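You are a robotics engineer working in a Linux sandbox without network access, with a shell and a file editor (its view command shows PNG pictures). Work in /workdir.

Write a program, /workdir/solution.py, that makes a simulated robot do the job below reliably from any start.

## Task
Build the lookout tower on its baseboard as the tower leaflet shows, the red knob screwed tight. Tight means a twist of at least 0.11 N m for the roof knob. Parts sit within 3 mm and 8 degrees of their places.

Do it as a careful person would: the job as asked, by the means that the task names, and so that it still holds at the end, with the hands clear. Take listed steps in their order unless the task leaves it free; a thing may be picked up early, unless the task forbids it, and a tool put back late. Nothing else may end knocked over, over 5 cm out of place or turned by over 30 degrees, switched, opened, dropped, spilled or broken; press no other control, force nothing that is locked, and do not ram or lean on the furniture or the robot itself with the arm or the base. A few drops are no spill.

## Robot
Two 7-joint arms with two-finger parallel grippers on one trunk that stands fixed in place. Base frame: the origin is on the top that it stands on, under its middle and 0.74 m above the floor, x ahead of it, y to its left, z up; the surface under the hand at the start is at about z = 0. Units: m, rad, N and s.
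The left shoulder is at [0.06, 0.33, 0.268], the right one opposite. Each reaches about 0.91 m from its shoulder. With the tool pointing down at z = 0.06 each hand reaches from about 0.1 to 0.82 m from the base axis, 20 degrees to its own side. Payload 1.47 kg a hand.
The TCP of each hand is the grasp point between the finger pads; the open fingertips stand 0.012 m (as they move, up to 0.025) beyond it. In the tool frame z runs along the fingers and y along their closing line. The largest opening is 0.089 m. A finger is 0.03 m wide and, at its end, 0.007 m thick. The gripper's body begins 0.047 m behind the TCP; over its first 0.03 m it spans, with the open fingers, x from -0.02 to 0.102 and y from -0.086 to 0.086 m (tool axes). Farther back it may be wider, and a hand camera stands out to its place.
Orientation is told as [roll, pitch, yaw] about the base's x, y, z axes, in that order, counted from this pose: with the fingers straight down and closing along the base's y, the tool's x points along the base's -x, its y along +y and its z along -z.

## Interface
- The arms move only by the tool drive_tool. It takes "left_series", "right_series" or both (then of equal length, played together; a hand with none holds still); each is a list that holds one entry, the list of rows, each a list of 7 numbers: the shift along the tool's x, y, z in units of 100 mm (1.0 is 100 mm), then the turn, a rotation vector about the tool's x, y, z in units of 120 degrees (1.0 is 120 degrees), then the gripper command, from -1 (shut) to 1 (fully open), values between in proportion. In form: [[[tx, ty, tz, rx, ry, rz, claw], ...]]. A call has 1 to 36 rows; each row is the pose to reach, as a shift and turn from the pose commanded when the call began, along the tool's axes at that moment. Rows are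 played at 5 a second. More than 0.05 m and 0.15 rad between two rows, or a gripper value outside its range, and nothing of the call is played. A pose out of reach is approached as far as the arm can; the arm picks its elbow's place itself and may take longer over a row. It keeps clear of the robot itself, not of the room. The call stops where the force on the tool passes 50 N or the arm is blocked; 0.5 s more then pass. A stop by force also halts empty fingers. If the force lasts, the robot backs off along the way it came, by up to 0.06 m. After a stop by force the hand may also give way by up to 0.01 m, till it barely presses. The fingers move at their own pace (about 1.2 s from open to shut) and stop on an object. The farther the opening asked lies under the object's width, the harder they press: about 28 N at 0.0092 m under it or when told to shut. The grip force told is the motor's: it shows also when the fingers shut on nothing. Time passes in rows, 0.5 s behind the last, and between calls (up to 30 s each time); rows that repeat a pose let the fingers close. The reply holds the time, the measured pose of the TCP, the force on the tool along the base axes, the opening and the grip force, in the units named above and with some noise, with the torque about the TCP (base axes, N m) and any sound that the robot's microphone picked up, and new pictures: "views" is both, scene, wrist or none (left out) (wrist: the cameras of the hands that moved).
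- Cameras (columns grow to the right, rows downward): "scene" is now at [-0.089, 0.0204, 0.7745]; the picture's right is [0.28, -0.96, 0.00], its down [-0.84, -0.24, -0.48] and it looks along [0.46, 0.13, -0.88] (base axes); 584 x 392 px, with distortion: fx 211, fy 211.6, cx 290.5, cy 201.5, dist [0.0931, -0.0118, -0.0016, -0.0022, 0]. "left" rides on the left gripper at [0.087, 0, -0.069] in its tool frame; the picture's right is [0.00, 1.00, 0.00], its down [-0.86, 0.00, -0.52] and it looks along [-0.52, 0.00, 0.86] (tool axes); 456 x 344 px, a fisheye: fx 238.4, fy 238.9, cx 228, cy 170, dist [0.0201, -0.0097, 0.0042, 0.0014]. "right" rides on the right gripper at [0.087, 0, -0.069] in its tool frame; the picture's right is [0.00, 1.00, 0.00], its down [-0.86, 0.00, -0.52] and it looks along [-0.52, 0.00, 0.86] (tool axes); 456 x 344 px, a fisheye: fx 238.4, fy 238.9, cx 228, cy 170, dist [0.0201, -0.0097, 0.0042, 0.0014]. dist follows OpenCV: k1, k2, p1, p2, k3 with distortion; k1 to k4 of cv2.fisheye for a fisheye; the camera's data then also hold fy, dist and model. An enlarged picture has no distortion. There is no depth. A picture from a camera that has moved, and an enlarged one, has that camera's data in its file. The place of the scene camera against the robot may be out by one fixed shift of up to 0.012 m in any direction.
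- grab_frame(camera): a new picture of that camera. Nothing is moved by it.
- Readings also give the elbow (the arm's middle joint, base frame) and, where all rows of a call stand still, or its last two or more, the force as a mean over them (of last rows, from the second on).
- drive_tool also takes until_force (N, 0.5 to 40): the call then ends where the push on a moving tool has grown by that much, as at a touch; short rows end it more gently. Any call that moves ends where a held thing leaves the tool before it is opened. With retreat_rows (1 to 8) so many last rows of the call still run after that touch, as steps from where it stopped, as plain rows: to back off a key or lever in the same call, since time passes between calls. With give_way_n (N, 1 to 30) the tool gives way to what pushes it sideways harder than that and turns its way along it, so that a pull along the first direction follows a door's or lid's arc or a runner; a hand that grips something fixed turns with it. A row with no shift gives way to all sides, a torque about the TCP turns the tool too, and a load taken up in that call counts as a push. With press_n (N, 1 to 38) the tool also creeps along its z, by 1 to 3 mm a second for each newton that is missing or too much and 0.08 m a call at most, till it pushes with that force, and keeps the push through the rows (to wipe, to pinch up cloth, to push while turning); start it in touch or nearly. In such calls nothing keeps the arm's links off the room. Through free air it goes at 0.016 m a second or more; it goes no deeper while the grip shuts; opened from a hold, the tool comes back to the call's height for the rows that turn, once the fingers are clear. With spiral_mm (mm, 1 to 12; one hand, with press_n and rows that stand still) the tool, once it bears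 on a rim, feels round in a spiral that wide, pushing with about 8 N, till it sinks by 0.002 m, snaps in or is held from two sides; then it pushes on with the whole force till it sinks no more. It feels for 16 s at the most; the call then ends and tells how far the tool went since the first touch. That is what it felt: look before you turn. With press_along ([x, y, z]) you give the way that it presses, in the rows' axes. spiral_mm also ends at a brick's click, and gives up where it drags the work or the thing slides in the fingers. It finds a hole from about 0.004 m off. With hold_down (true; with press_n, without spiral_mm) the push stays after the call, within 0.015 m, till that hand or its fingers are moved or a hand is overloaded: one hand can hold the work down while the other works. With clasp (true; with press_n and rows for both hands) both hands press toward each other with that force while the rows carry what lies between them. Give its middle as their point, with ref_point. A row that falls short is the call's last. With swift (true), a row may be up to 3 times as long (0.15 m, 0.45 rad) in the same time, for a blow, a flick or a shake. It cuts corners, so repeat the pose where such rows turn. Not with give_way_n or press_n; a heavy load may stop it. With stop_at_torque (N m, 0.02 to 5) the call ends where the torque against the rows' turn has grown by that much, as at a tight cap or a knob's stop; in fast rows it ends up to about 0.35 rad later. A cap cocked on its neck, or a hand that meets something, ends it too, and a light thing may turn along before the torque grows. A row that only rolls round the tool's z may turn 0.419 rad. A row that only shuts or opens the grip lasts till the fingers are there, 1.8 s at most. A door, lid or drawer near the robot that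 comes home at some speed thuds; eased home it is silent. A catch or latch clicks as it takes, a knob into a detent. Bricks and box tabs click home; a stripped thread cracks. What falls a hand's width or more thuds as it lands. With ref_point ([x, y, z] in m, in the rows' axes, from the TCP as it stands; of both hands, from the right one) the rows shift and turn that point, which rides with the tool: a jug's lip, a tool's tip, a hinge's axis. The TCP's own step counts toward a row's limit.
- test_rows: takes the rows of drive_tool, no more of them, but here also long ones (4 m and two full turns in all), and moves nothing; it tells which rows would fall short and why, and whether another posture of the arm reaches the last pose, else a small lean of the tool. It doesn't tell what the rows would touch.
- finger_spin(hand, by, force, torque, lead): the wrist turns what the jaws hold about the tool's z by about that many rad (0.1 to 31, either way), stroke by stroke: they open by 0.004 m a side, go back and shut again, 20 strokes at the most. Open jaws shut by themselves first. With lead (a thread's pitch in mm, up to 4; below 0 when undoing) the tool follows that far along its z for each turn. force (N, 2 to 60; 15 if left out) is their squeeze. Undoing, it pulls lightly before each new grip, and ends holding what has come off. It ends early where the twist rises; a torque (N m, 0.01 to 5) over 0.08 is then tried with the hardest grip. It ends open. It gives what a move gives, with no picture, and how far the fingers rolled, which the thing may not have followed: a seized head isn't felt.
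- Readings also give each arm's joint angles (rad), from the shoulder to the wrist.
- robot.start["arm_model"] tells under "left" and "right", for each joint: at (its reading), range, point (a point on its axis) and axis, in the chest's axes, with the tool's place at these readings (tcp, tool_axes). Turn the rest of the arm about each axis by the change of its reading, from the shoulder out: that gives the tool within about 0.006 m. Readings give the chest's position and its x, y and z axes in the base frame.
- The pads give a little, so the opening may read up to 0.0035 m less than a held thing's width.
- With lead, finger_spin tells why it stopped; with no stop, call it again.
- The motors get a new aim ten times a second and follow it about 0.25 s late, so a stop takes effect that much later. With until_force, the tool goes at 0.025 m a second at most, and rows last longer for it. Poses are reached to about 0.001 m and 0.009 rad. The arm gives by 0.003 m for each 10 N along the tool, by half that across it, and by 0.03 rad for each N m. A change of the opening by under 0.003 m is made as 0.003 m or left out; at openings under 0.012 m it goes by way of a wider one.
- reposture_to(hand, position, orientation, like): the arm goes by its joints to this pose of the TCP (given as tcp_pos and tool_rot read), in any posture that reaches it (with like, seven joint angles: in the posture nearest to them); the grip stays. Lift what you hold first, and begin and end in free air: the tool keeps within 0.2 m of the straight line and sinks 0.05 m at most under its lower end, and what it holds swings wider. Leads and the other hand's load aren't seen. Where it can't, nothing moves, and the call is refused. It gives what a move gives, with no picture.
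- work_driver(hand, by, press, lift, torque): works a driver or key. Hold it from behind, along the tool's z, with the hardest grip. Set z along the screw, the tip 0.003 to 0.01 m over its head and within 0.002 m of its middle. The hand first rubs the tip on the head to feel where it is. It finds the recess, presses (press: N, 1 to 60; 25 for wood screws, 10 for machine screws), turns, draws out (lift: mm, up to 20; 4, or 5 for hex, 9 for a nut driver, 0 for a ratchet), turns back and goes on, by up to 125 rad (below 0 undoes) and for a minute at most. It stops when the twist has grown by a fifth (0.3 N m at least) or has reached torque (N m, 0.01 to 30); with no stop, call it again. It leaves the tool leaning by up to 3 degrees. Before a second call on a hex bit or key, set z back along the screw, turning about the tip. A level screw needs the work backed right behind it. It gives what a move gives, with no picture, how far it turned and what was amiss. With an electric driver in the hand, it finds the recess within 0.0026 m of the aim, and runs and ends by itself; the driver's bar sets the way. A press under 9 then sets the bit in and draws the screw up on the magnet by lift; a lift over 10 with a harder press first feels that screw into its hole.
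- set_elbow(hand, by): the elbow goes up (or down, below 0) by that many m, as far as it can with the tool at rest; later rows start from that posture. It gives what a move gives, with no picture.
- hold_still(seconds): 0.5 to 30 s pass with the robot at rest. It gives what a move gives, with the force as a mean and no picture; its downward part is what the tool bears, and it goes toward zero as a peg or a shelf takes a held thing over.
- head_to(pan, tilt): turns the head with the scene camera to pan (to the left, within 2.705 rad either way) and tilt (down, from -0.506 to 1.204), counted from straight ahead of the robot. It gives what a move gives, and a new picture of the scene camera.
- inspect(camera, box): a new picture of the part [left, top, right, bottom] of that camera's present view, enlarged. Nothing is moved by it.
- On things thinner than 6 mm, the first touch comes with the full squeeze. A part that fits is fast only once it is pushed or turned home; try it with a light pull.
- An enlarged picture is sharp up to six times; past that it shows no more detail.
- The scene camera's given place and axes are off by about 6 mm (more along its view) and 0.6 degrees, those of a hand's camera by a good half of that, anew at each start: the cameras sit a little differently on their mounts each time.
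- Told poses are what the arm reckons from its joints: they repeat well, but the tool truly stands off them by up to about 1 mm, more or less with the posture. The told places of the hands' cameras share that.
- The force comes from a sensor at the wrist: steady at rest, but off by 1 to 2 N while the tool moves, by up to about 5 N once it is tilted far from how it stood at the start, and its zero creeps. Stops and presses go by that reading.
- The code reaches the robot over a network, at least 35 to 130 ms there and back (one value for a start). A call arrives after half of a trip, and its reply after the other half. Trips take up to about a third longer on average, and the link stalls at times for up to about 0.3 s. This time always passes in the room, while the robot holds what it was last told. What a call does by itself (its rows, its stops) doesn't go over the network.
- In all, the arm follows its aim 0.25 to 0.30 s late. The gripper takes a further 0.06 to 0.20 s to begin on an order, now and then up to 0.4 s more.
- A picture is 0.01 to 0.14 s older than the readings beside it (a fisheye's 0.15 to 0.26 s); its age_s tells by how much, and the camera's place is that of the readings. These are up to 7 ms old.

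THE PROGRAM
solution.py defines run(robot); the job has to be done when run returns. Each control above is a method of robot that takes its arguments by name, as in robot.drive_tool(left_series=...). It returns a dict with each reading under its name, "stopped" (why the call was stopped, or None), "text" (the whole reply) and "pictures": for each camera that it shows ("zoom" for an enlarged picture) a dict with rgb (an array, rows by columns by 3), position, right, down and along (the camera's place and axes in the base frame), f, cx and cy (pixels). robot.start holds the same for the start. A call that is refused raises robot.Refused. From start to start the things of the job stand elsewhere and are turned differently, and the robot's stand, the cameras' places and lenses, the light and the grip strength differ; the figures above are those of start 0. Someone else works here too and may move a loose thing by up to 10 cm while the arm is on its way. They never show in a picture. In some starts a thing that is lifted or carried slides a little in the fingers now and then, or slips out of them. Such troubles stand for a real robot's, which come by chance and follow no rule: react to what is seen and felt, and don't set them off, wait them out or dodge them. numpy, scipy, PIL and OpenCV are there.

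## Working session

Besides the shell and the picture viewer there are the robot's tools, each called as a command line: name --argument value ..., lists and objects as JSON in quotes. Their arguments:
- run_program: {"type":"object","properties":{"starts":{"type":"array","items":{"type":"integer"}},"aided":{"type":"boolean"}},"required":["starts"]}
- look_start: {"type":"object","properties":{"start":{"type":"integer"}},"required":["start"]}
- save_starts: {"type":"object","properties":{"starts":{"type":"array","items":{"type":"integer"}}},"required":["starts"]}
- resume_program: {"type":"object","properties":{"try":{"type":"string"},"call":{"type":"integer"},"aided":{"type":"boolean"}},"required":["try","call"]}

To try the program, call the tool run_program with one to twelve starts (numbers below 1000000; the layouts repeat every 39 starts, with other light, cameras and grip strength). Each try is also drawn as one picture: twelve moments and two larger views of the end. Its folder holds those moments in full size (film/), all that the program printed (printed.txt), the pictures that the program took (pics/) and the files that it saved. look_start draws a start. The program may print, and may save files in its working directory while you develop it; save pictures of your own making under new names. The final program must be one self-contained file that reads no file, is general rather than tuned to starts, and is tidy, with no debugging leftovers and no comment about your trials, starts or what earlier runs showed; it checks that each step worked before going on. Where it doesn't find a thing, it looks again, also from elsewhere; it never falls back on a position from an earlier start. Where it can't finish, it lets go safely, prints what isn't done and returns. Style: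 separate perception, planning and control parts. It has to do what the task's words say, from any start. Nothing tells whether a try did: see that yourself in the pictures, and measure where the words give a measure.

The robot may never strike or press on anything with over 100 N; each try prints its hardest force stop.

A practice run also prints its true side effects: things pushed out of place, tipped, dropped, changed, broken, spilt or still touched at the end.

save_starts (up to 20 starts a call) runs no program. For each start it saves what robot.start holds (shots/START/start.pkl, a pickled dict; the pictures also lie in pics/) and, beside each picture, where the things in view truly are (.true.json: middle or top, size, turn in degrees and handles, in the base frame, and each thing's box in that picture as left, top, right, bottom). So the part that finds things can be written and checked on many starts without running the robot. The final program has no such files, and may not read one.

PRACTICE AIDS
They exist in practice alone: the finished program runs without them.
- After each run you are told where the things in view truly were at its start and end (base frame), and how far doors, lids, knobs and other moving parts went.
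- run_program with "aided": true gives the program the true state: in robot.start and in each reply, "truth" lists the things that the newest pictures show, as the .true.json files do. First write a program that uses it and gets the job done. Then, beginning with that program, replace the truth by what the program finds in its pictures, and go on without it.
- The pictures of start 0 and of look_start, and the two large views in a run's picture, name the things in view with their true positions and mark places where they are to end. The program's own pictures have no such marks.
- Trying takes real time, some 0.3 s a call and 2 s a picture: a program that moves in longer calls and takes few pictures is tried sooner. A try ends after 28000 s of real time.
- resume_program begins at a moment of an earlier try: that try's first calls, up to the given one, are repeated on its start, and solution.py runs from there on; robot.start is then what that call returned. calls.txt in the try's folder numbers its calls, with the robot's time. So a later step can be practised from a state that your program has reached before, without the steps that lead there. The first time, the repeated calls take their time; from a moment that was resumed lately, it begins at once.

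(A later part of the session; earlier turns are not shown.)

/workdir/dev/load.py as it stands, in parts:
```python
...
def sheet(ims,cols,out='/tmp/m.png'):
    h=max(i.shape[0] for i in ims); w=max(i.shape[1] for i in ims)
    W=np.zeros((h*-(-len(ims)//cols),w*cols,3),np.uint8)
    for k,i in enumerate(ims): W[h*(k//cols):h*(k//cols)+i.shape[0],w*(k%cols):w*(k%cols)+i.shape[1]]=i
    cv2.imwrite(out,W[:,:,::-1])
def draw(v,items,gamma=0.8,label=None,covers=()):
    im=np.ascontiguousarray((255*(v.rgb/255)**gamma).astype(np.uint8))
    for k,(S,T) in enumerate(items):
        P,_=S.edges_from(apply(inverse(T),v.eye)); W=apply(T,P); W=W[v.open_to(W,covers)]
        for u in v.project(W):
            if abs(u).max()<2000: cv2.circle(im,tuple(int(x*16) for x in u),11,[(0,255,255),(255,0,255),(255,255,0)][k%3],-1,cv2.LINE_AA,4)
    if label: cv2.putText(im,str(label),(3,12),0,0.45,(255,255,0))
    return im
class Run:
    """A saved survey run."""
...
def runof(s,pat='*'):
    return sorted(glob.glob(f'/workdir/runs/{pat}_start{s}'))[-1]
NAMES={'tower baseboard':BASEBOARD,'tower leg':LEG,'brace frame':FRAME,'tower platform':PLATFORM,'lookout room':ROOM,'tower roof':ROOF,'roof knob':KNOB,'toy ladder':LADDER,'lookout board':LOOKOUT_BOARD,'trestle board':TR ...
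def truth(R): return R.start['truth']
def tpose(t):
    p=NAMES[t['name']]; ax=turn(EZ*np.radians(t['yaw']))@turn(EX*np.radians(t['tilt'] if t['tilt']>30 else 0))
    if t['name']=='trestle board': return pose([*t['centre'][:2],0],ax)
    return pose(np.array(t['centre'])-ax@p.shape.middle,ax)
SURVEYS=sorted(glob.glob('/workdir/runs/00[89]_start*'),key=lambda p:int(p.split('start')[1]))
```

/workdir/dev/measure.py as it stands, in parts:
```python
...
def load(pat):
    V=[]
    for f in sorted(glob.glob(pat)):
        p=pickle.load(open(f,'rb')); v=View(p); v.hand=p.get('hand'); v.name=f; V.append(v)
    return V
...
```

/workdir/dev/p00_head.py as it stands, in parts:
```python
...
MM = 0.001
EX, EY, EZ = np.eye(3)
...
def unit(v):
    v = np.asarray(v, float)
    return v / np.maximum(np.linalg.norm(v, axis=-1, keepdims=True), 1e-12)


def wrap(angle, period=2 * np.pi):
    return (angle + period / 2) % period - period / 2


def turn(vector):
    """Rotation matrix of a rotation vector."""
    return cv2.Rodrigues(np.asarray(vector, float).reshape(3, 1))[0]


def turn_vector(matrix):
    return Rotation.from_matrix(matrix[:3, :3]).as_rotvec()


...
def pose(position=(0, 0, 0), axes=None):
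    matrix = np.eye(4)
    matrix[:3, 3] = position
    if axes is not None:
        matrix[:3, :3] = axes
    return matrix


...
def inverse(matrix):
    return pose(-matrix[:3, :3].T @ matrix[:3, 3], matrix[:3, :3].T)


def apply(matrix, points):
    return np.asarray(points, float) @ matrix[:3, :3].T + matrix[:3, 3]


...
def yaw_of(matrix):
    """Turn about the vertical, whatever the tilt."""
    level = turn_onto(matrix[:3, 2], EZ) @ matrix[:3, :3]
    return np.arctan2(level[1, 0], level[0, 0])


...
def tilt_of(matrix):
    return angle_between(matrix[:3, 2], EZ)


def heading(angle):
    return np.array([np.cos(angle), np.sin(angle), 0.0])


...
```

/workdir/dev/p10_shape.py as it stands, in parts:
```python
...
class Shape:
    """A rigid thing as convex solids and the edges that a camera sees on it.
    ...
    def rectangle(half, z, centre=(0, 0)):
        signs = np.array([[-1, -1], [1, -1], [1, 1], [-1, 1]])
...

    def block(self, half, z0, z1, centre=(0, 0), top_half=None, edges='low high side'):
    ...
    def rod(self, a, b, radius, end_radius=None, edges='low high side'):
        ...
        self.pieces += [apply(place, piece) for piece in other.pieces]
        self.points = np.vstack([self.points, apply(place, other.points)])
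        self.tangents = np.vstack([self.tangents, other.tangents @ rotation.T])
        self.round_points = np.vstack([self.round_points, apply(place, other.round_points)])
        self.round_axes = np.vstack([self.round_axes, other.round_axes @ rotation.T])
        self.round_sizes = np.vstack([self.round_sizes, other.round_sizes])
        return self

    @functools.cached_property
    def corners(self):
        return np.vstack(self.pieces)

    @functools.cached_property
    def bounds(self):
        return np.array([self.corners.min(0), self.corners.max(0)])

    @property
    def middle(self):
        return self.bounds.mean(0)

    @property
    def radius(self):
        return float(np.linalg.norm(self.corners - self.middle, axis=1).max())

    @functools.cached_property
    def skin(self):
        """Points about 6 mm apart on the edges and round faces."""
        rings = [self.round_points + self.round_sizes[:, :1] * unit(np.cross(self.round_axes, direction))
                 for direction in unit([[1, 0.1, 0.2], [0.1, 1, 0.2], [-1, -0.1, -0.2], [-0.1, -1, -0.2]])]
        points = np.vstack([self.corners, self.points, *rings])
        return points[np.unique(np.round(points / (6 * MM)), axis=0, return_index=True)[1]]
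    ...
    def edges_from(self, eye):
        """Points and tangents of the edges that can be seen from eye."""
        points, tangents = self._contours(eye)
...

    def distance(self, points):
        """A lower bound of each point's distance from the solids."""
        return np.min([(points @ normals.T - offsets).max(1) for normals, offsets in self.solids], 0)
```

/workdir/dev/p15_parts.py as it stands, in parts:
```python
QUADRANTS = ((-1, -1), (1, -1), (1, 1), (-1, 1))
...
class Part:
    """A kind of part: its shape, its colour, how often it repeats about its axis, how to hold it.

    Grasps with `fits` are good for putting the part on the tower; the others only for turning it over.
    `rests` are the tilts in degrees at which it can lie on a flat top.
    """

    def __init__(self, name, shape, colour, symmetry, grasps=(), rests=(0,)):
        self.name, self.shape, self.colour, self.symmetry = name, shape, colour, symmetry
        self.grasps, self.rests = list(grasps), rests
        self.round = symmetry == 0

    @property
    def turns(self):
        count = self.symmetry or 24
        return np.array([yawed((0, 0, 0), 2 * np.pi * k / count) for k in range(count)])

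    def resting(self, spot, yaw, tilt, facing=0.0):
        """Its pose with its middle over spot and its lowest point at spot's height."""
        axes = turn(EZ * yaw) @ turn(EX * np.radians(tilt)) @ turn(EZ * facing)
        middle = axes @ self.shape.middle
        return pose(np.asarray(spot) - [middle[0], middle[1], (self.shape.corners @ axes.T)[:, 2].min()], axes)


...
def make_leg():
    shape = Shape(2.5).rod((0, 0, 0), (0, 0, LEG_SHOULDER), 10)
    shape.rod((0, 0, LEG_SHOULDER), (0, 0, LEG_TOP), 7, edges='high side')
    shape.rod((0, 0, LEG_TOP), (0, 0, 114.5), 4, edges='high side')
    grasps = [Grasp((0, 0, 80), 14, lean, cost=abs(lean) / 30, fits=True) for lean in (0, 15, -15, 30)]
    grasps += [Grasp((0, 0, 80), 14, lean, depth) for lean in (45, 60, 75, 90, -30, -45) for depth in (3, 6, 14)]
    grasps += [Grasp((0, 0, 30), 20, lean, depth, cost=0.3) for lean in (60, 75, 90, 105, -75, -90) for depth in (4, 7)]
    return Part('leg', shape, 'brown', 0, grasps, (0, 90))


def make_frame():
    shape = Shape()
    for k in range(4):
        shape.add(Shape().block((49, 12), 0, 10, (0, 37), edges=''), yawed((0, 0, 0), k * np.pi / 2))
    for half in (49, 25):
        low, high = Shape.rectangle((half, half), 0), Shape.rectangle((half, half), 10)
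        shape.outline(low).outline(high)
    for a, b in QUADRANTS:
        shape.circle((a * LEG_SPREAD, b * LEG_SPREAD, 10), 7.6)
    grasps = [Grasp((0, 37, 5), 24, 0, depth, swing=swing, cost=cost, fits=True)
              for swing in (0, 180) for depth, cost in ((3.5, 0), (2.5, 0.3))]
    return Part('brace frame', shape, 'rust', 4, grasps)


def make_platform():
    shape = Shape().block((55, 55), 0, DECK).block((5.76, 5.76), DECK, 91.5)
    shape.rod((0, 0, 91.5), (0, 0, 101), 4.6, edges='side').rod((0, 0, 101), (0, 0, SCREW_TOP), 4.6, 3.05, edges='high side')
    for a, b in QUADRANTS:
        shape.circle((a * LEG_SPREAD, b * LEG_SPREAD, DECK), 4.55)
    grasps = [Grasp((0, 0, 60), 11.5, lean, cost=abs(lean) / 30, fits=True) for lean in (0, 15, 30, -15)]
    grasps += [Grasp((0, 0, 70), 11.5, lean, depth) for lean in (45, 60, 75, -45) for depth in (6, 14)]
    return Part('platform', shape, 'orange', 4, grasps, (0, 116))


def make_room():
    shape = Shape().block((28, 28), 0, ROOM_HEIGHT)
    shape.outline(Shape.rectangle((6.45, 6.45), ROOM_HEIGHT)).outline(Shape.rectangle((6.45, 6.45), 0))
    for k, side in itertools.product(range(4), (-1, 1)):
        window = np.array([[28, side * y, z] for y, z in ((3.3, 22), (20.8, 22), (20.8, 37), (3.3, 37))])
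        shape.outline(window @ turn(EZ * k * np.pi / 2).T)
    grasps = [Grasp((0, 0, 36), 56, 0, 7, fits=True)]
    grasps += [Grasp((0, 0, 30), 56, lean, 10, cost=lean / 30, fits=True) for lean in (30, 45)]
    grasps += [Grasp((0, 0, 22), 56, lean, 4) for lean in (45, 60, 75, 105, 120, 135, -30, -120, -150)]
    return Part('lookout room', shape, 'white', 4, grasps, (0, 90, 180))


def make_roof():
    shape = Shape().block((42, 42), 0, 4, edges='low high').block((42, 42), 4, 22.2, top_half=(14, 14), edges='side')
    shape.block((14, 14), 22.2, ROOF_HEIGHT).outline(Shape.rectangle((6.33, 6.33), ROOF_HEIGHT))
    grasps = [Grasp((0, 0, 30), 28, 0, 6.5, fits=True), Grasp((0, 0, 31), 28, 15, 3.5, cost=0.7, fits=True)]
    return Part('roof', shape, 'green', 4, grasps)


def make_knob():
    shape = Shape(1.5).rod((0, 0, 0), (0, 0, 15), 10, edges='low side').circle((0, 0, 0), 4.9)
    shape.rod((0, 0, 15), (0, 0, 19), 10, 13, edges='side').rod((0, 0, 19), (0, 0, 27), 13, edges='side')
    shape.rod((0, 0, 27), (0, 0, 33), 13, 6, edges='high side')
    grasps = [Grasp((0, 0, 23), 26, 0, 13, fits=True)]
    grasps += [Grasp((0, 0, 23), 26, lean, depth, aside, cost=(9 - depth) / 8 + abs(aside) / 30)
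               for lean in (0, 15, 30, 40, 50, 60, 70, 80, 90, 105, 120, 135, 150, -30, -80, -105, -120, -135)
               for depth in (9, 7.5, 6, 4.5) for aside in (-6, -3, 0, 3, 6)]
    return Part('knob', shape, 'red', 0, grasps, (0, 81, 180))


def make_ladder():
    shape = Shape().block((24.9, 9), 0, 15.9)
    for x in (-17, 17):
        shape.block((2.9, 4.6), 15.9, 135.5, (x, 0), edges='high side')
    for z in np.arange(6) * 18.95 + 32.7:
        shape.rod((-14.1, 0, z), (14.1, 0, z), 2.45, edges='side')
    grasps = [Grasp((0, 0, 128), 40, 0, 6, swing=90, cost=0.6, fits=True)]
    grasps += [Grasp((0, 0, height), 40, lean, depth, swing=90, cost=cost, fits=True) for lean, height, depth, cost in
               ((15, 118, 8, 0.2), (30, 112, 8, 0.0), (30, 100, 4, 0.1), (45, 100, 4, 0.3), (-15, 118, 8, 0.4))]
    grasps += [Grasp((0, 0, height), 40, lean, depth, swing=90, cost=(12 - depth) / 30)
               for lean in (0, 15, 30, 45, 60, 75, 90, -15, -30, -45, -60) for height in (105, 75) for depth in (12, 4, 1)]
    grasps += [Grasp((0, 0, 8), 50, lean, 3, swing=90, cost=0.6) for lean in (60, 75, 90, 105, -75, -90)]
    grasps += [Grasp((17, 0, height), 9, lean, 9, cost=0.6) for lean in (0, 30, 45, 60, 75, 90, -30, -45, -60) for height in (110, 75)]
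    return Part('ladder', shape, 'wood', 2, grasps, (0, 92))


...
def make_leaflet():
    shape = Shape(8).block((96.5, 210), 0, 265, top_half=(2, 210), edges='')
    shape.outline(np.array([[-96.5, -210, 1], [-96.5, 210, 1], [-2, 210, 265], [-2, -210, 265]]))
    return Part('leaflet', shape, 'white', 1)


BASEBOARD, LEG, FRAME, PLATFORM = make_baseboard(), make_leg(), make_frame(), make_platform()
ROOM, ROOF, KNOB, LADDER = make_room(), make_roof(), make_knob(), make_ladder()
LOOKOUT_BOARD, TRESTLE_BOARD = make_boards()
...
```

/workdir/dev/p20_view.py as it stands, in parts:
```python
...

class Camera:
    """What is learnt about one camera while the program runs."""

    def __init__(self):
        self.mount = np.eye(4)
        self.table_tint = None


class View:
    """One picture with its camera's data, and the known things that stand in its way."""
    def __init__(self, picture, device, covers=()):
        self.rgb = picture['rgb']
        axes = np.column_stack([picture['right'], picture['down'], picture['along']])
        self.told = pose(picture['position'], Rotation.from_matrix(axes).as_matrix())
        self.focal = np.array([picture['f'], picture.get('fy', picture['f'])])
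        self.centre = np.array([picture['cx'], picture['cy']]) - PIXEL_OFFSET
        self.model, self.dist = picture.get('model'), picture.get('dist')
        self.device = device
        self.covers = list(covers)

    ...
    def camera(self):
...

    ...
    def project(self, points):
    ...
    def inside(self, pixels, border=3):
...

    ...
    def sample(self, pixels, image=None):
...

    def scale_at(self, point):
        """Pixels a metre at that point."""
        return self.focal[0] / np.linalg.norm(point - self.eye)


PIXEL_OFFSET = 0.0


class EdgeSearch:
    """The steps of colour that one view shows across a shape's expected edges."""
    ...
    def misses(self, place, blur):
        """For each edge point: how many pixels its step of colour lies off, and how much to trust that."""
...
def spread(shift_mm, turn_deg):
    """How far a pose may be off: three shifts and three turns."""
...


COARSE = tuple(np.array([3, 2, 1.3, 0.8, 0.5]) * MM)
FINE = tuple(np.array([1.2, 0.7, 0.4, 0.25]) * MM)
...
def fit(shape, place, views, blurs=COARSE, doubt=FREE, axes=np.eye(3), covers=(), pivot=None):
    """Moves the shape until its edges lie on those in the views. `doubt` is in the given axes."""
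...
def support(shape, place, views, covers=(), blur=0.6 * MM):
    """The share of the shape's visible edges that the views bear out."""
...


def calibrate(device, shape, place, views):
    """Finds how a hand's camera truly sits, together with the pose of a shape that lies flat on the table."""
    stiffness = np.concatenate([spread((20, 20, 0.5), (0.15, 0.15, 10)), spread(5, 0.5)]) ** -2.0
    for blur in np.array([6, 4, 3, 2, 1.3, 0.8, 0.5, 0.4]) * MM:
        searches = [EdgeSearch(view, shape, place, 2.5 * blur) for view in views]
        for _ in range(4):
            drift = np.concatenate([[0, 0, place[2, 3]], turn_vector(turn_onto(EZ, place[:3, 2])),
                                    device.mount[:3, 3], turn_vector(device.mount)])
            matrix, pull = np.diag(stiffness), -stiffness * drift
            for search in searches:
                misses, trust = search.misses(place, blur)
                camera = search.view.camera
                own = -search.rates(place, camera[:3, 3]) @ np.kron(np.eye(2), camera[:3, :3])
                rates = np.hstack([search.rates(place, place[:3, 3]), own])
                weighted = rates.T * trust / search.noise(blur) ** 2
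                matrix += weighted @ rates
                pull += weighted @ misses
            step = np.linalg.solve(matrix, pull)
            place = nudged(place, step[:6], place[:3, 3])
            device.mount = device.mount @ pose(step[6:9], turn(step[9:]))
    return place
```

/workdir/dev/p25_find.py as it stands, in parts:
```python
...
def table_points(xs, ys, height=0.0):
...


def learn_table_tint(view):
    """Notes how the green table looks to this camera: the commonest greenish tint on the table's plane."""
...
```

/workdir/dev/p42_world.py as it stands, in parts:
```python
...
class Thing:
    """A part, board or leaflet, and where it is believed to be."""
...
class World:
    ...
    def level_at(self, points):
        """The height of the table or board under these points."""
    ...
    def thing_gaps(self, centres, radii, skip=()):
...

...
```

View /tmp/m.png

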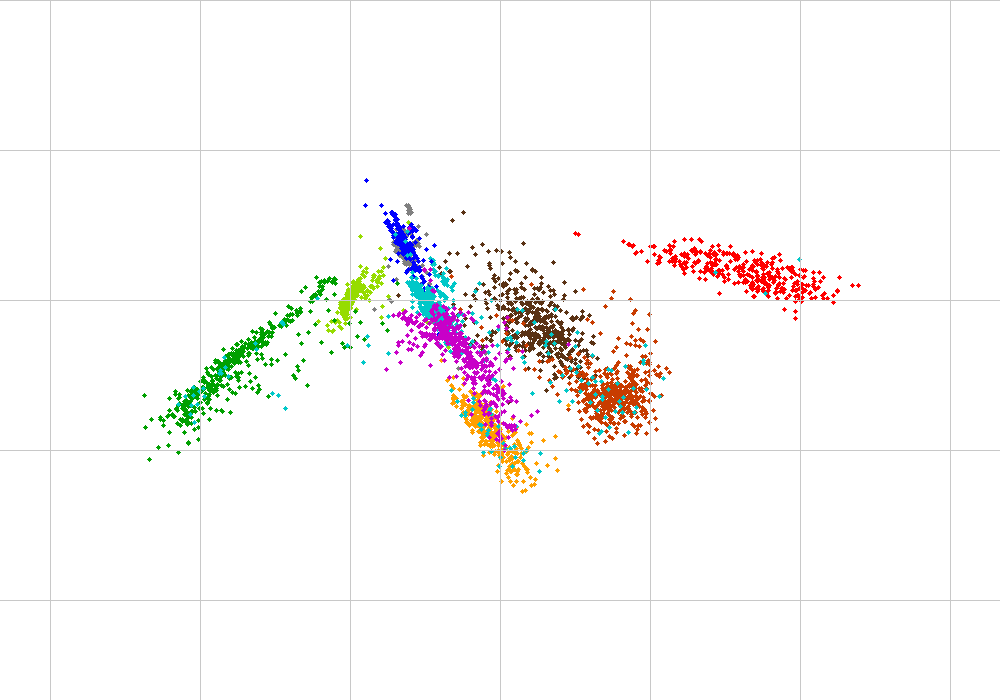

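```bash
cd /workdir && cat > /tmp/a.py <<'EOF'
exec(open('/workdir/dev/load.py').read())
R=Run(runof(0)); T=truth(R); b=[t for t in T if t['name']=='tower baseboard'][0]
vs=R.views[:5]; P0=tpose(b); P0[2,3]=0
ims=[draw(v,[(BASEBOARD.shape,P0)]) for v in vs]
P=calibrate(R.dev['left'],BASEBOARD.shape,P0,vs)
ims+=[draw(v,[(BASEBOARD.shape,P)]) for v in vs]
sheet([cv2.resize(i,None,fx=0.8,fy=0.8,interpolation=cv2.INTER_AREA) for i in ims],5)
EOF
python3 /tmp/a.py
```

```text
(no output)
```

View /tmp/m.png

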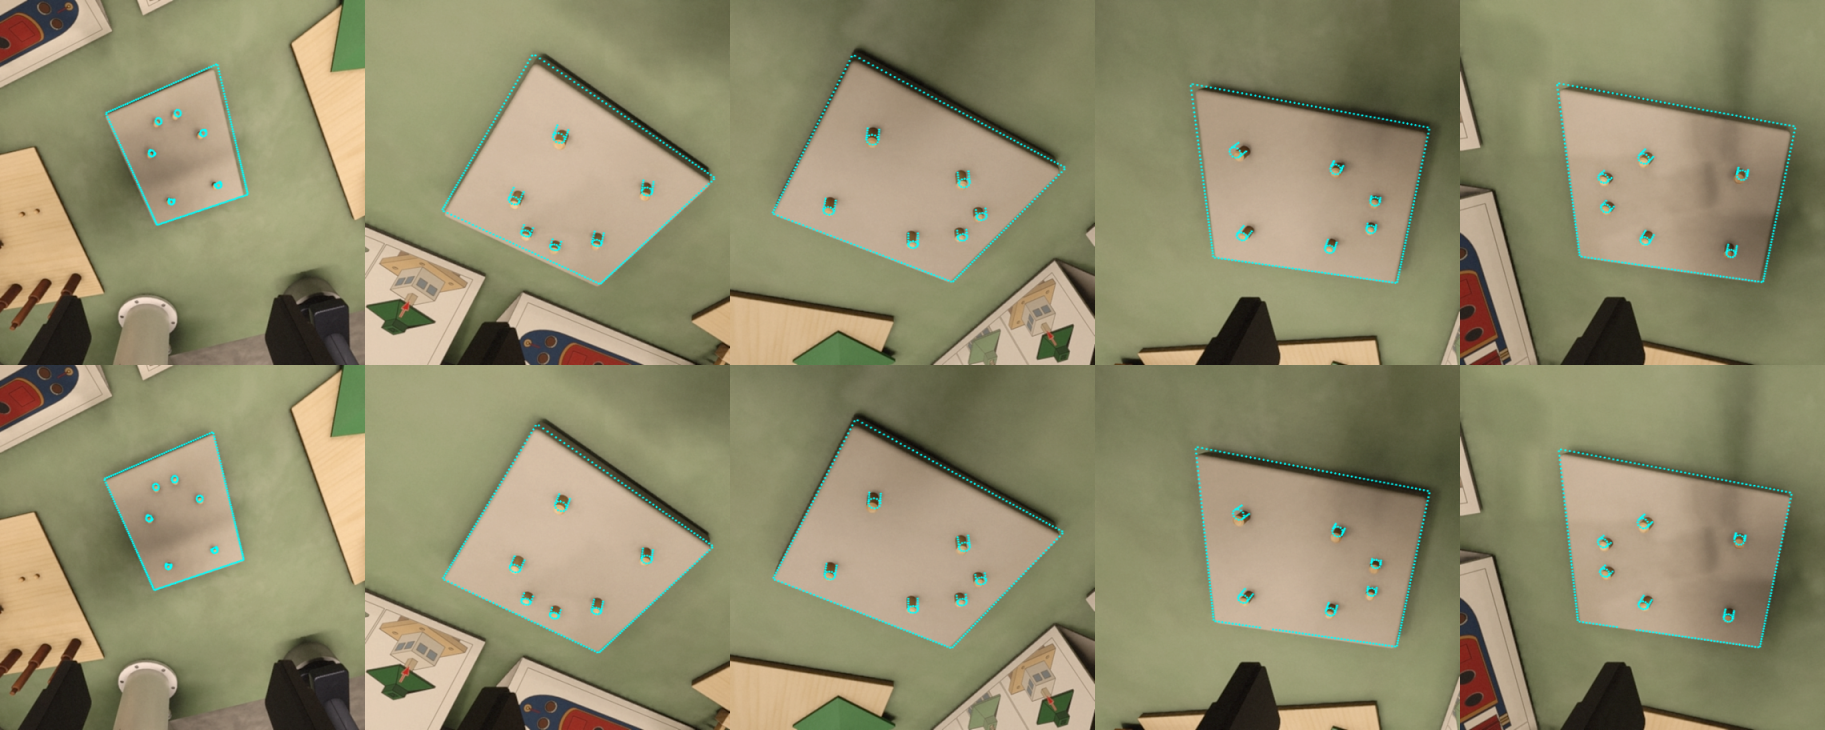

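```bash
cd /workdir && cat > /tmp/a.py <<'EOF'
exec(open('/workdir/dev/load.py').read())
from scipy.optimize import minimize
def board(hx,hy,r,top=20,pegr=3.85,pegtop=33.9,ltop=29.8):
    sh=Shape().block((hx-r,hy-r),0,top-0.05,edges='').block((hx-0.05,hy-0.05),0,top-r,edges='')
    c=Shape.rectangle((hx-r,hy-r),top-r)
    for a,b in zip(c,np.roll(c,-1,0)): sh.rod(a,b,r,edges='side')
    for a,b in QUADRANTS:
        x,y=a*36,15+b*36; sh.rod((x,y,top),(x,y,pegtop),pegr,edges='high side')
    for x in (-13,13): sh.rod((x,-52.9,top),(x,-52.9,ltop),3.7,edges='high side')
    return sh
Rs=[Run(p) for p in SURVEYS[1:]]
def test(sh,label):
    ms=[];sup=[];dd=[]
    for R in Rs:
        b=[t for t in truth(R) if t['name']=='tower baseboard'][0]
        for side,o in (('left',0),('right',9)):
            vs=R.views[o:o+5]; P0=tpose(b); P0[2,3]=0
            if not hasattr(R,side):
                P=calibrate(R.dev[side],BASEBOARD.shape,P0,vs); setattr(R,side,(P,R.dev[side].mount.copy()))
            P,R.dev[side].mount=getattr(R,side)
            P=calibrate(R.dev[side],sh,P,vs,FINE); m=R.dev[side].mount
            ms.append(np.r_[m[:3,3]*1000,np.degrees(turn_vector(m)),P[2,3]*1000]); 
            e=[EdgeSearch(v,sh,P,1.5*MM) for v in vs]; mm=[(x.misses(P,0.6*MM),x.scale) for x in e]
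            sup.append(np.concatenate([np.abs(a[0][a[1]>0.1])/sc*1000 for a,sc in mm]).mean())
    ms=np.array(ms); print(label,'mean',ms.mean(0).round(2),'sd',ms.std(0).round(2),'resid mm',np.mean(sup).round(4))
test(BASEBOARD.shape,'old')
for r in (1.5,2.5,3.5): test(board(75,85,r),f'r{r}')
for pt in (34.3,34.7,35): test(board(75,85,2.5,pegtop=pt,ltop=pt-4),f'pt{pt}')
PIXEL_OFFSET=0.5
Rs=[Run(p) for p in SURVEYS[1:]]
test(board(75,85,2.5),'half px')
v=pickle.load(open('runs/006_start38/baseboard_R3.pkl','rb'))
ims=[cv2.resize(cv2.imread(f'runs/006_start38/baseboard_R{k}.png')[:,:,::-1],None,fx=1.5,fy=1.5,interpolation=cv2.INTER_CUBIC) for k in (3,5)]
sheet(ims,2)
EOF
sed -i 's/^def calibrate(device, shape, place, views):/def calibrate(device, shape, place, views, blurs=COARSE + FINE[2:]):/; s/for blur in np.array(\[6, 4, 3, 2, 1.3, 0.8, 0.5, 0.4\]) \* MM:/for blur in blurs:/' dev/p20_view.py; python3 /tmp/a.py
```

```text
old mean [-0.53  0.87 -1.53  0.24  0.04 -0.05 -0.09] sd [2.1  2.14 4.07 0.18 0.21 0.22 0.28] resid mm 0.2897
r1.5 mean [-0.46  0.13 -3.65  0.05  0.03 -0.05  0.08] sd [1.94 2.32 4.14 0.17 0.21 0.21 0.33] resid mm 0.3535
r2.5 mean [-0.37  0.01 -3.11  0.08  0.01 -0.05  0.07] sd [1.94 2.33 4.17 0.17 0.22 0.2  0.29] resid mm 0.3545
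r3.5 mean [-0.34 -0.06 -2.51  0.13  0.01 -0.06  0.03] sd [1.89 2.44 4.23 0.2  0.22 0.18 0.18] resid mm 0.3689
pt34.3 mean [-0.35  0.23 -3.14  0.12  0.01 -0.06  0.06] sd [1.93 2.36 4.17 0.18 0.21 0.19 0.28] resid mm 0.3629
pt34.7 mean [-0.34  0.38 -3.19  0.14  0.01 -0.06  0.07] sd [1.92 2.41 4.18 0.19 0.21 0.19 0.28] resid mm 0.3758
pt35 mean [-0.35  0.44 -3.21  0.15  0.01 -0.06  0.08] sd [1.9  2.47 4.19 0.2  0.21 0.19 0.28] resid mm 0.3837
half px mean [-0.47  0.02 -3.01  0.15 -0.03 -0.07  0.04] sd [1.93 2.29 4.15 0.17 0.22 0.2  0.28] resid mm 0.3511
```

View /tmp/m.png

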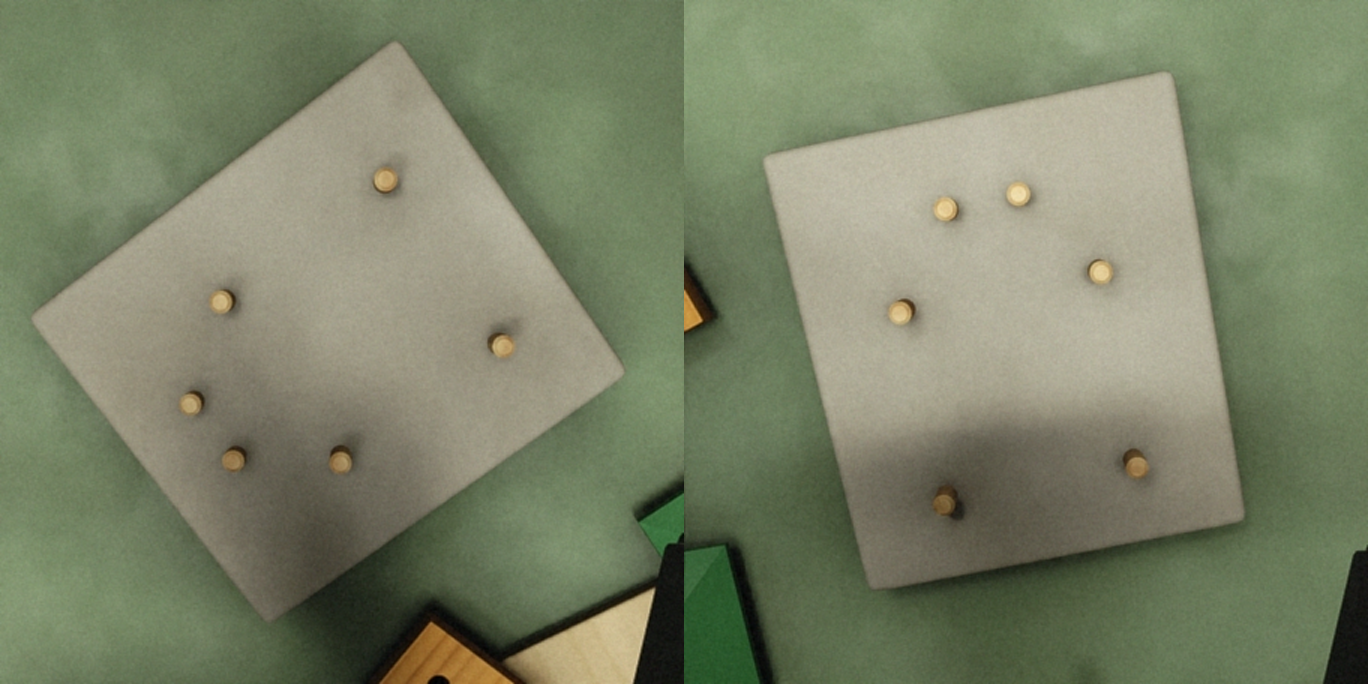

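```bash
cd /workdir && python3 - <<'EOF'
p='/workdir/dev/p15_parts.py'
s=open(p).read()
s=s.replace('''    `rests` are the tilts in degrees at which it can lie on a flat top.
    """

    def __init__(self, name, shape, colour, symmetry, grasps=(), rests=(0,)):
        self.name, self.shape, self.colour, self.symmetry = name, shape, colour, symmetry
        self.grasps, self.rests = list(grasps), rests
        self.round = symmetry == 0
''','''    `rests` are the tilts in degrees at which it can lie on a flat top, `leans` those at which it may lean.
    """

    def __init__(self, name, shape, colour, symmetry, grasps=(), rests=(0,), leans=()):
        self.name, self.shape, self.colour, self.symmetry = name, shape, colour, symmetry
        self.grasps, self.rests, self.leans = list(grasps), rests, tuple(leans)
        self.round = symmetry == 0

    def attitudes(self, tilts, tolerance):
        """Rotations at these tilts, so close that the nearest one puts no point farther off than tolerance."""
        result = []
        for tilt in tilts:
            tilted = turn(EX * np.radians(tilt))
            reach = np.linalg.norm(((self.shape.corners - self.shape.middle) @ tilted.T)[:, :2], axis=1).max()
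            period = 2 * np.pi if tilt % 180 else 2 * np.pi / (self.symmetry or 1e9)
            result += [turn(EZ * yaw) @ tilted for yaw in np.arange(0, period, min(2 * tolerance / reach, 0.26))]
        return np.array(result)

    def mismatch(self, a, b):
        """How far the part's points lie apart between two poses, whichever like side is turned where."""
        if self.round:
            ends = self.shape.bounds * EZ
            return float(np.linalg.norm(apply(a, ends) - apply(b, ends), axis=1).max())
        corners = self.shape.corners
        return float(min(np.linalg.norm(apply(a @ same, corners) - apply(b, corners), axis=1).max() for same in self.turns))
''')
s=s.replace("return Part('leg', shape, 'brown', 0, grasps, (0, 90))","return Part('leg', shape, 'brown', 0, grasps, (0, 90), (*range(8, 90, 8), 98))")
s=s.replace("return Part('brace frame', shape, 'rust', 4, grasps)","return Part('brace frame', shape, 'rust', 4, grasps, (0,), range(8, 50, 8))")
s=s.replace("return Part('platform', shape, 'orange', 4, grasps, (0, 116))","return Part('platform', shape, 'orange', 4, grasps, (0, 5, 116), (10, 16, 22, 30, 110, 122))")
s=s.replace("return Part('lookout room', shape, 'white', 4, grasps, (0, 90, 180))","return Part('lookout room', shape, 'grey', 4, grasps, (0, 90, 180), (12, 24, 78, 102, 168))")
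s=s.replace("return Part('roof', shape, 'green', 4, grasps)","return Part('roof', shape, 'green', 4, grasps, (0,), (10, 20, 30, 131, 180))")
s=s.replace("return Part('knob', shape, 'red', 0, grasps, (0, 81, 180))","return Part('knob', shape, 'red', 0, grasps, (0, 81, 180), (20, 40, 60, 100, 120, 140, 160))")
s=s.replace("return Part('ladder', shape, 'wood', 2, grasps, (0, 92))","return Part('ladder', shape, 'pine', 2, grasps, (0, 92), (*range(6, 90, 6), 98))")
s=s.replace("return Part('leaflet', shape, 'white', 1)","return Part('leaflet', shape, 'grey', 1)")
open(p,'w').write(s)

p='/workdir/dev/p10_shape.py'
s=open(p).read()
s=s.replace('''    def distance(self, points):''','''    @functools.cached_property
    def aspects(self):
        """Directions all round, and for each a fixed number of edge points and tangents seen from there."""
        ranks = np.arange(120)
        heights = 1 - (2 * ranks + 1) / len(ranks)
        directions = np.array([np.sqrt(1 - z * z) * heading(2.39996 * k) + z * EZ for k, z in zip(ranks, heights)])
        points, tangents = np.zeros((2, len(ranks), 44, 3))
        for k, direction in enumerate(directions):
            seen, along = self.edges_from(self.middle + 0.4 * direction)
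            if len(seen):
                chosen = np.linspace(0, len(seen) - 1, points.shape[1]).astype(int)
                points[k], tangents[k] = seen[chosen] - self.middle, along[chosen]
        return directions, points, tangents

    def distance(self, points):''')
open(p,'w').write(s)

p='/workdir/dev/p20_view.py'
s=open(p).read()
s=s.replace("np.array([picture['cx'], picture['cy']]) - PIXEL_OFFSET","np.array([picture['cx'], picture['cy']], float)").replace("PIXEL_OFFSET = 0.0\n\n\n","")
s=s.replace('''    def scale_at(self, point):''','''    def silhouette(self, shape, place):
        """The pixels that a shape takes up."""
        mask = np.zeros(self.rgb.shape[:2], np.uint8)
        for piece in shape.pieces:
            local = apply(inverse(self.camera) @ place, piece)
            ahead = local[:, 2] > 0.01
            front, back = local[ahead][:, None], local[~ahead][None]
            cut = front + (back - front) * ((front[..., 2:] - 0.01) / (front[..., 2:] - back[..., 2:]))
            points = np.vstack([local[ahead], cut.reshape(-1, 3)])
            if len(points):
                pixels = np.clip(self.project(apply(self.camera, points)), -30000, 30000)
                cv2.fillConvexPoly(mask, cv2.convexHull(np.round(pixels).astype(np.int32)), 1)
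        return mask > 0

    def masked(self, covers):
        """The pixels that the robot and the given things take up."""
        mask = np.zeros(self.rgb.shape[:2], bool)
        for shape, place, _ in [*self.covers, *covers]:
            mask |= self.silhouette(shape, place)
        return ndimage.binary_dilation(mask, iterations=2)

    def shows(self, colour):
        """The pixels of that colour."""
        low, high = COLOURS[colour]
        tint = self.tint - self.device.table_tint
        return np.all((tint >= low) & (tint <= high), axis=2)

    @functools.cached_property
    def edges(self):
        """Per pixel: how clearly an edge runs through it, and the direction across that edge."""
        dx, dy = (cv2.Sobel(self.smooth, cv2.CV_32F, *order, scale=0.25) for order in ((1, 0), (0, 1)))
        xx, yy, xy = (cv2.GaussianBlur((a * b).sum(2), (0, 0), 0.6) for a, b in ((dx, dx), (dy, dy), (dx, dy)))
        angle = 0.5 * np.arctan2(2 * xy, xx - yy)
        contrast = np.sqrt(np.hypot(xx - yy, 2 * xy)) / (np.linalg.norm(self.smooth, axis=2) + 60)
        grid = np.dstack(np.meshgrid(*map(np.arange, contrast.shape[::-1]))).astype(np.float32)
        across = np.dstack([np.cos(angle), np.sin(angle)])
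        crest = np.all([contrast >= cv2.remap(contrast, grid + k * across, None, cv2.INTER_LINEAR) for k in (-1, 1)], 0)
        return np.sqrt(np.clip((contrast - 0.03) / 0.12, 0, 1)) * crest, angle

    def scale_at(self, point):''')
s=s.replace('''class Camera:
''','''# Bounds of View.tint, counted from the tint of the table as the same camera sees it.
COLOURS = {
    'grey': ((0.09, 0.06, -1.2), (0.30, 0.36, 3)),
    'wood': ((0.19, -0.20, -1.2), (0.44, 0.11, 3)),
    'pine': ((0.19, -0.55, -3), (0.62, 0.10, 3)),
    'brown': ((0.38, -0.28, -4), (0.88, 0.25, -0.1)),
    'rust': ((0.68, -0.60, -3), (1.20, -0.12, 3)),
    'orange': ((0.32, -0.80, -3), (0.72, -0.26, 3)),
    'green': ((-1.2, -0.80, -4), (-0.10, 0.15, 3)),
    'red': ((0.85, -0.12, -3), (2.50, 0.45, 3)),
}


class Camera:
''')
open(p,'w').write(s)
EOF
cat > dev/p27_scan.py <<'EOF'

class Scan:
    """Tries a part in very many poses against one view's edges."""

    DIRECTIONS = 8
    UNKNOWN = 0.2

    def __init__(self, view, part, centre, tolerance, covers):
        self.view, self.part = view, part
        scale = view.scale_at(centre)
        self.masked = view.masked(covers)
        coloured = view.shows(part.colour) & ~self.masked
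        strength, angle = view.edges
        strength = strength * ndimage.binary_dilation(coloured, iterations=4)
        self.maps = np.array([self._evidence(strength * (np.abs(wrap(angle - k * np.pi / self.DIRECTIONS, np.pi)) < 0.33),
                                             tolerance * scale) for k in range(self.DIRECTIONS)])
        self.maps[:, self.masked] = self.UNKNOWN
        self.maps[:, [0, -1]] = self.maps[:, :, [0, -1]] = self.UNKNOWN
        thin = part in (LADDER, LEG, KNOB)
        window = 2 * int(scale * (0.011 if thin else 0.55 * part.shape.radius)) + 1
        signs = 6 * strength if part is LADDER else coloured
        self.likeness = np.minimum(cv2.blur(signs.astype(np.float32), (window, window)) / 0.3, 1)
        self.openness = cv2.blur((~self.masked).astype(np.float32), (window, window))
        matrix = np.array([[view.focal[0], 0, view.centre[0] + 0.5], [0, view.focal[1], view.centre[1] + 0.5], [0, 0, 1]])
        self.matrix = matrix @ view.camera[:3, :3].T

    @staticmethod
    def _evidence(strength, reach):
        """Near 1 close to an edge, less where edges lie so thick that any guess would meet one."""
        size = 2 * int(round(reach)) + 1
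        near = cv2.dilate(strength.astype(np.float32), cv2.getStructuringElement(cv2.MORPH_ELLIPSE, (size, size)))
        near = cv2.GaussianBlur(near, (0, 0), 0.5 * reach)
        return near - 0.6 * cv2.blur(near, (7 * size, 7 * size))

    def hints(self, points):
        """How much it looks like the part at these points, and how far the view can tell."""
        pixels = self.view.project(points)
        weight = self.view.inside(pixels) * self.view.sample(pixels, self.openness) ** 2
        return self.view.sample(pixels, self.likeness) * weight, weight

    def scores(self, attitudes, middles):
        """The edges' evidence for each attitude with the part's middle at each of some nearby points."""
        directions, points, tangents = self.part.shape.aspects
        centre = middles.mean(0) - self.view.eye
        aspect = (-unit(centre) @ attitudes @ directions.T).argmax(1)
        offsets, along = (np.einsum('ij,ajk,ank->ani', self.matrix, attitudes, table[aspect], optimize=True)
                          for table in (points, tangents))
        near = offsets + self.matrix @ centre
        course = along[..., :2] * near[..., 2:] - near[..., :2] * along[..., 2:]
        layer = np.round(np.arctan2(course[..., 0], -course[..., 1]) * self.DIRECTIONS / np.pi).astype(int) % self.DIRECTIONS
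        spots = ((middles - self.view.eye) @ self.matrix.T).astype(np.float32)
        u, v, w = (offsets[:, None, :, k].astype(np.float32) + spots[None, :, None, k] for k in range(3))
        height, width = self.maps.shape[1:]
        w = np.maximum(w, 1e-3)
        index = np.clip(v / w, 0, height - 1).astype(np.int32) * width + np.clip(u / w, 0, width - 1).astype(np.int32)
        return self.maps.ravel().take(index + (layer * height * width).astype(np.int32)[:, None]).mean(2)


def guesses(part, views, spots, tilts, tolerance, covers, allowed):
    """Poses in which the part may rest over the spots, the likeliest first."""
    scans = [Scan(view, part, spots.mean(0), tolerance, covers) for view in views]
    found = []
    for tilt in tilts:
        attitudes = part.attitudes([tilt], tolerance)
        middles = spots - EZ * ((part.shape.corners - part.shape.middle) @ attitudes[0].T)[:, 2].min()
        votes, weights = np.sum([scan.hints(middles) for scan in scans], 0)
        hints = votes / (weights + 0.1) * allowed(middles)
        chosen = np.argsort(-hints, kind='stable')[:4000]
        middles = middles[chosen[hints[chosen] > max(0.45, 0.7 * hints.max())]]
        tiles = np.unique(np.floor(middles[:, :2] / (16 * tolerance)), axis=0, return_inverse=True)[1].ravel()
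        for tile in np.unique(tiles):
            near = middles[tiles == tile]
            scores = np.mean([scan.scores(attitudes, near) for scan in scans], 0)
            for k in np.argsort(-scores.max(1))[:max(3, len(attitudes) // 8)]:
                spot = near[scores[k].argmax()]
                found.append((scores[k].max(), pose(spot - attitudes[k] @ part.shape.middle, attitudes[k])))
    kept = []
    for _, place in sorted(found, key=lambda entry: -entry[0])[:150]:
        if all(part.mismatch(place, other) > min(4 * tolerance, 0.4 * part.shape.radius) for other in kept):
            kept.append(place)
            yield place


def coverage(part, place, views, covers):
    """The share of the part's silhouette that has its colour."""
    good = total = 0
    for view in views:
        area = view.silhouette(part.shape, place) & ~view.masked(covers)
        good, total = good + (area & view.shows(part.colour)).sum(), total + area.sum()
    return good / (total + 30)


def belief(part, place, views, covers=()):
    """How well edges and colour bear out that the part is there, from 0 to 1."""
    blur = 0.6 * MM if part.shape.radius < 0.15 else 1.5 * MM
    return support(part.shape, place, views, covers, blur) * min(1.0, coverage(part, place, views, covers) / 0.6)


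def search(part, views, spots, covers=(), allowed=lambda middles: True, tries=6, sure=0.7):
    """The pose over the spots that the views bear out best, and how well they do."""
    tolerance = max(3 * MM, 0.03 * part.shape.radius)
    doubt = spread((10, 10, 0.5), (0.2, 0.2, 10)) if part.shape.radius > 0.1 else spread(10, 15)
    best = (0.0, None)
    for tilts in (part.rests, part.leans):
        for guess in itertools.islice(guesses(part, views, spots, tilts, tolerance, covers, allowed), tries):
            place = fit(part.shape, guess, views, (tolerance, *COARSE[1:]), doubt, covers=covers)
            best = max(best, (belief(part, place, views, covers), place), key=lambda entry: entry[0])
        if best[0] > sure and part is not KNOB:
            break
    return best
EOF
cat > dev/t_find.py <<'EOF'
exec(open('/workdir/dev/load.py').read())
def grid(x0,x1,y0,y1,step,world):
    g=table_points(np.arange(x0,x1,step),np.arange(y0,y1,step)).reshape(-1,3); g[:,2]=world.level_at(g); return g
def calib(R,side,P0,vs):
    best=None
    for dx,dy in ((0,0),(0,-5),(0,5)):
        R.dev[side].mount=pose((dx*MM,dy*MM,0)); P=calibrate(R.dev[side],BASEBOARD.shape,P0,vs); s=support(BASEBOARD.shape,P,vs)
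        if best is None or s>best[0]: best=(s,P,R.dev[side].mount)
        if s>0.8: break
    R.dev[side].mount=best[2]; return best
ims=[]
for path in SURVEYS:
    if len(sys.argv)>1 and path.split('start')[1] not in sys.argv[1:]: continue
    R=Run(path); T=truth(R); w=R.world; out=[]; w.surveyed=True
    def report(part,b,P,t0):
        ts=[t for t in T if NAMES.get(t['name']) is part]
        if P is None: out.append(f'{part.name[:6]} NONE'); return
        if not ts: out.append(f'{part.name[:6]} {b:.2f} ? {time.time()-t0:.0f}s'); return
        m=apply(P,part.shape.middle); t=min(ts,key=lambda t:np.linalg.norm(m[:2]-t['centre'][:2])); e=np.linalg.norm((m-t['centre'])[:2 if 'board' in part.name else 3])*1000
        dt=np.degrees(tilt_of(P))-t['tilt']; dy=0 if part.round or t['tilt']>30 else np.degrees(wrap(yaw_of(P)-np.radians(t['yaw']),2*np.pi/part.symmetry))
        bad=e>3 or abs(dt)>5 or abs(dy)>3
        out.append(f"{part.name[:6]} {b:.2f}"+(f' BAD e{e:.1f} t{dt:.0f} y{dy:.0f}' if bad else '')+f' {time.time()-t0:.0f}s')
    for side,o in (('left',0),('right',9)):
        t0=time.time(); learn_table_tint(R.views[o])
        b,P=search(BASEBOARD,R.views[o:o+1],grid(0.15,0.45,w.wall-0.78,w.wall-0.42,0.004,w))
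        report(BASEBOARD,b,P,t0)
        b,P,_=calib(R,side,P,R.views[o:o+5]); out.append(f'cal {b:.2f}')
    w.parts.append(Thing(BASEBOARD,P))
    for side,o,back,board,parts in (('left',5,0.28,TRESTLE_BOARD,[FRAME,LEG,LEG,LEG,LEG,LADDER]),('right',14,0.92,LOOKOUT_BOARD,[PLATFORM,ROOF,ROOM,KNOB])):
        vs=R.views[o:o+4]; t0=time.time(); y=w.wall-back
        b,P=search(board,vs,grid(0.2,0.42,y-0.12,y+0.12,0.007,w)); report(board,b,P,t0); w.boards.append(Thing(board,P))
        for part in parts:
            t0=time.time(); cov=[t.cover for t in w.parts]
            b,P=search(part,vs,grid(0.05,0.55,y-0.26,y+0.26,0.004,w),cov,lambda m: w.thing_gaps(m,0.0)>-0.012)
            report(part,b,P,t0)
            if P is not None: w.parts.append(Thing(part,P))
        ims+=[draw(v,[(t.part.shape,t.place) for t in w.parts+w.boards],label=path[-7:]) for v in vs[:2]]
    print(path[-7:],' | '.join(out),flush=True)
sheet(ims[:12],4)
EOF
python3 dev/t_find.py 0 1 11
```

```text
_start0 basebo 0.70 BAD e3.0 t0 y-0 0s | cal 0.88 | basebo 0.82 BAD e3.1 t0 y-1 0s | cal 0.88 | trestl 0.88 1s | brace  0.80 1s | leg 0.79 1s | leg 0.78 1s | leg 0.75 BAD e3.3 t1 y0 1s | leg 0.74 BAD e3.7 t1 y0 1s | ladder 0.79 5s | lookou 0.84 1s | platfo 0.83 1s | roof 0.79 1s | lookou 0.76 1s | knob 0.79 2s
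_start1 basebo 0.86 BAD e5.5 t0 y0 0s | cal 0.92 | basebo 0.77 BAD e5.4 t0 y0 0s | cal 0.91 | trestl 0.93 1s | brace  0.88 1s | leg 0.87 1s | leg 0.86 1s | leg 0.85 1s | leg 0.87 1s | ladder 0.81 1s | lookou 0.86 1s | platfo 0.87 2s | roof 0.80 1s | lookou 0.85 1s | knob 0.27 BAD e19.1 t-52 y0 2s
start11 basebo 0.84 0s | cal 0.89 | basebo 0.74 BAD e4.2 t0 y-0 0s | cal 0.89 | trestl 0.91 ? 1s | brace  0.83 1s | leg 0.85 1s | leg 0.85 1s | leg 0.82 1s | leg 0.79 1s | ladder 0.79 1s | lookou 0.71 1s | platfo 0.81 2s | roof 0.73 1s | lookou 0.80 1s | knob 0.72 2s
```

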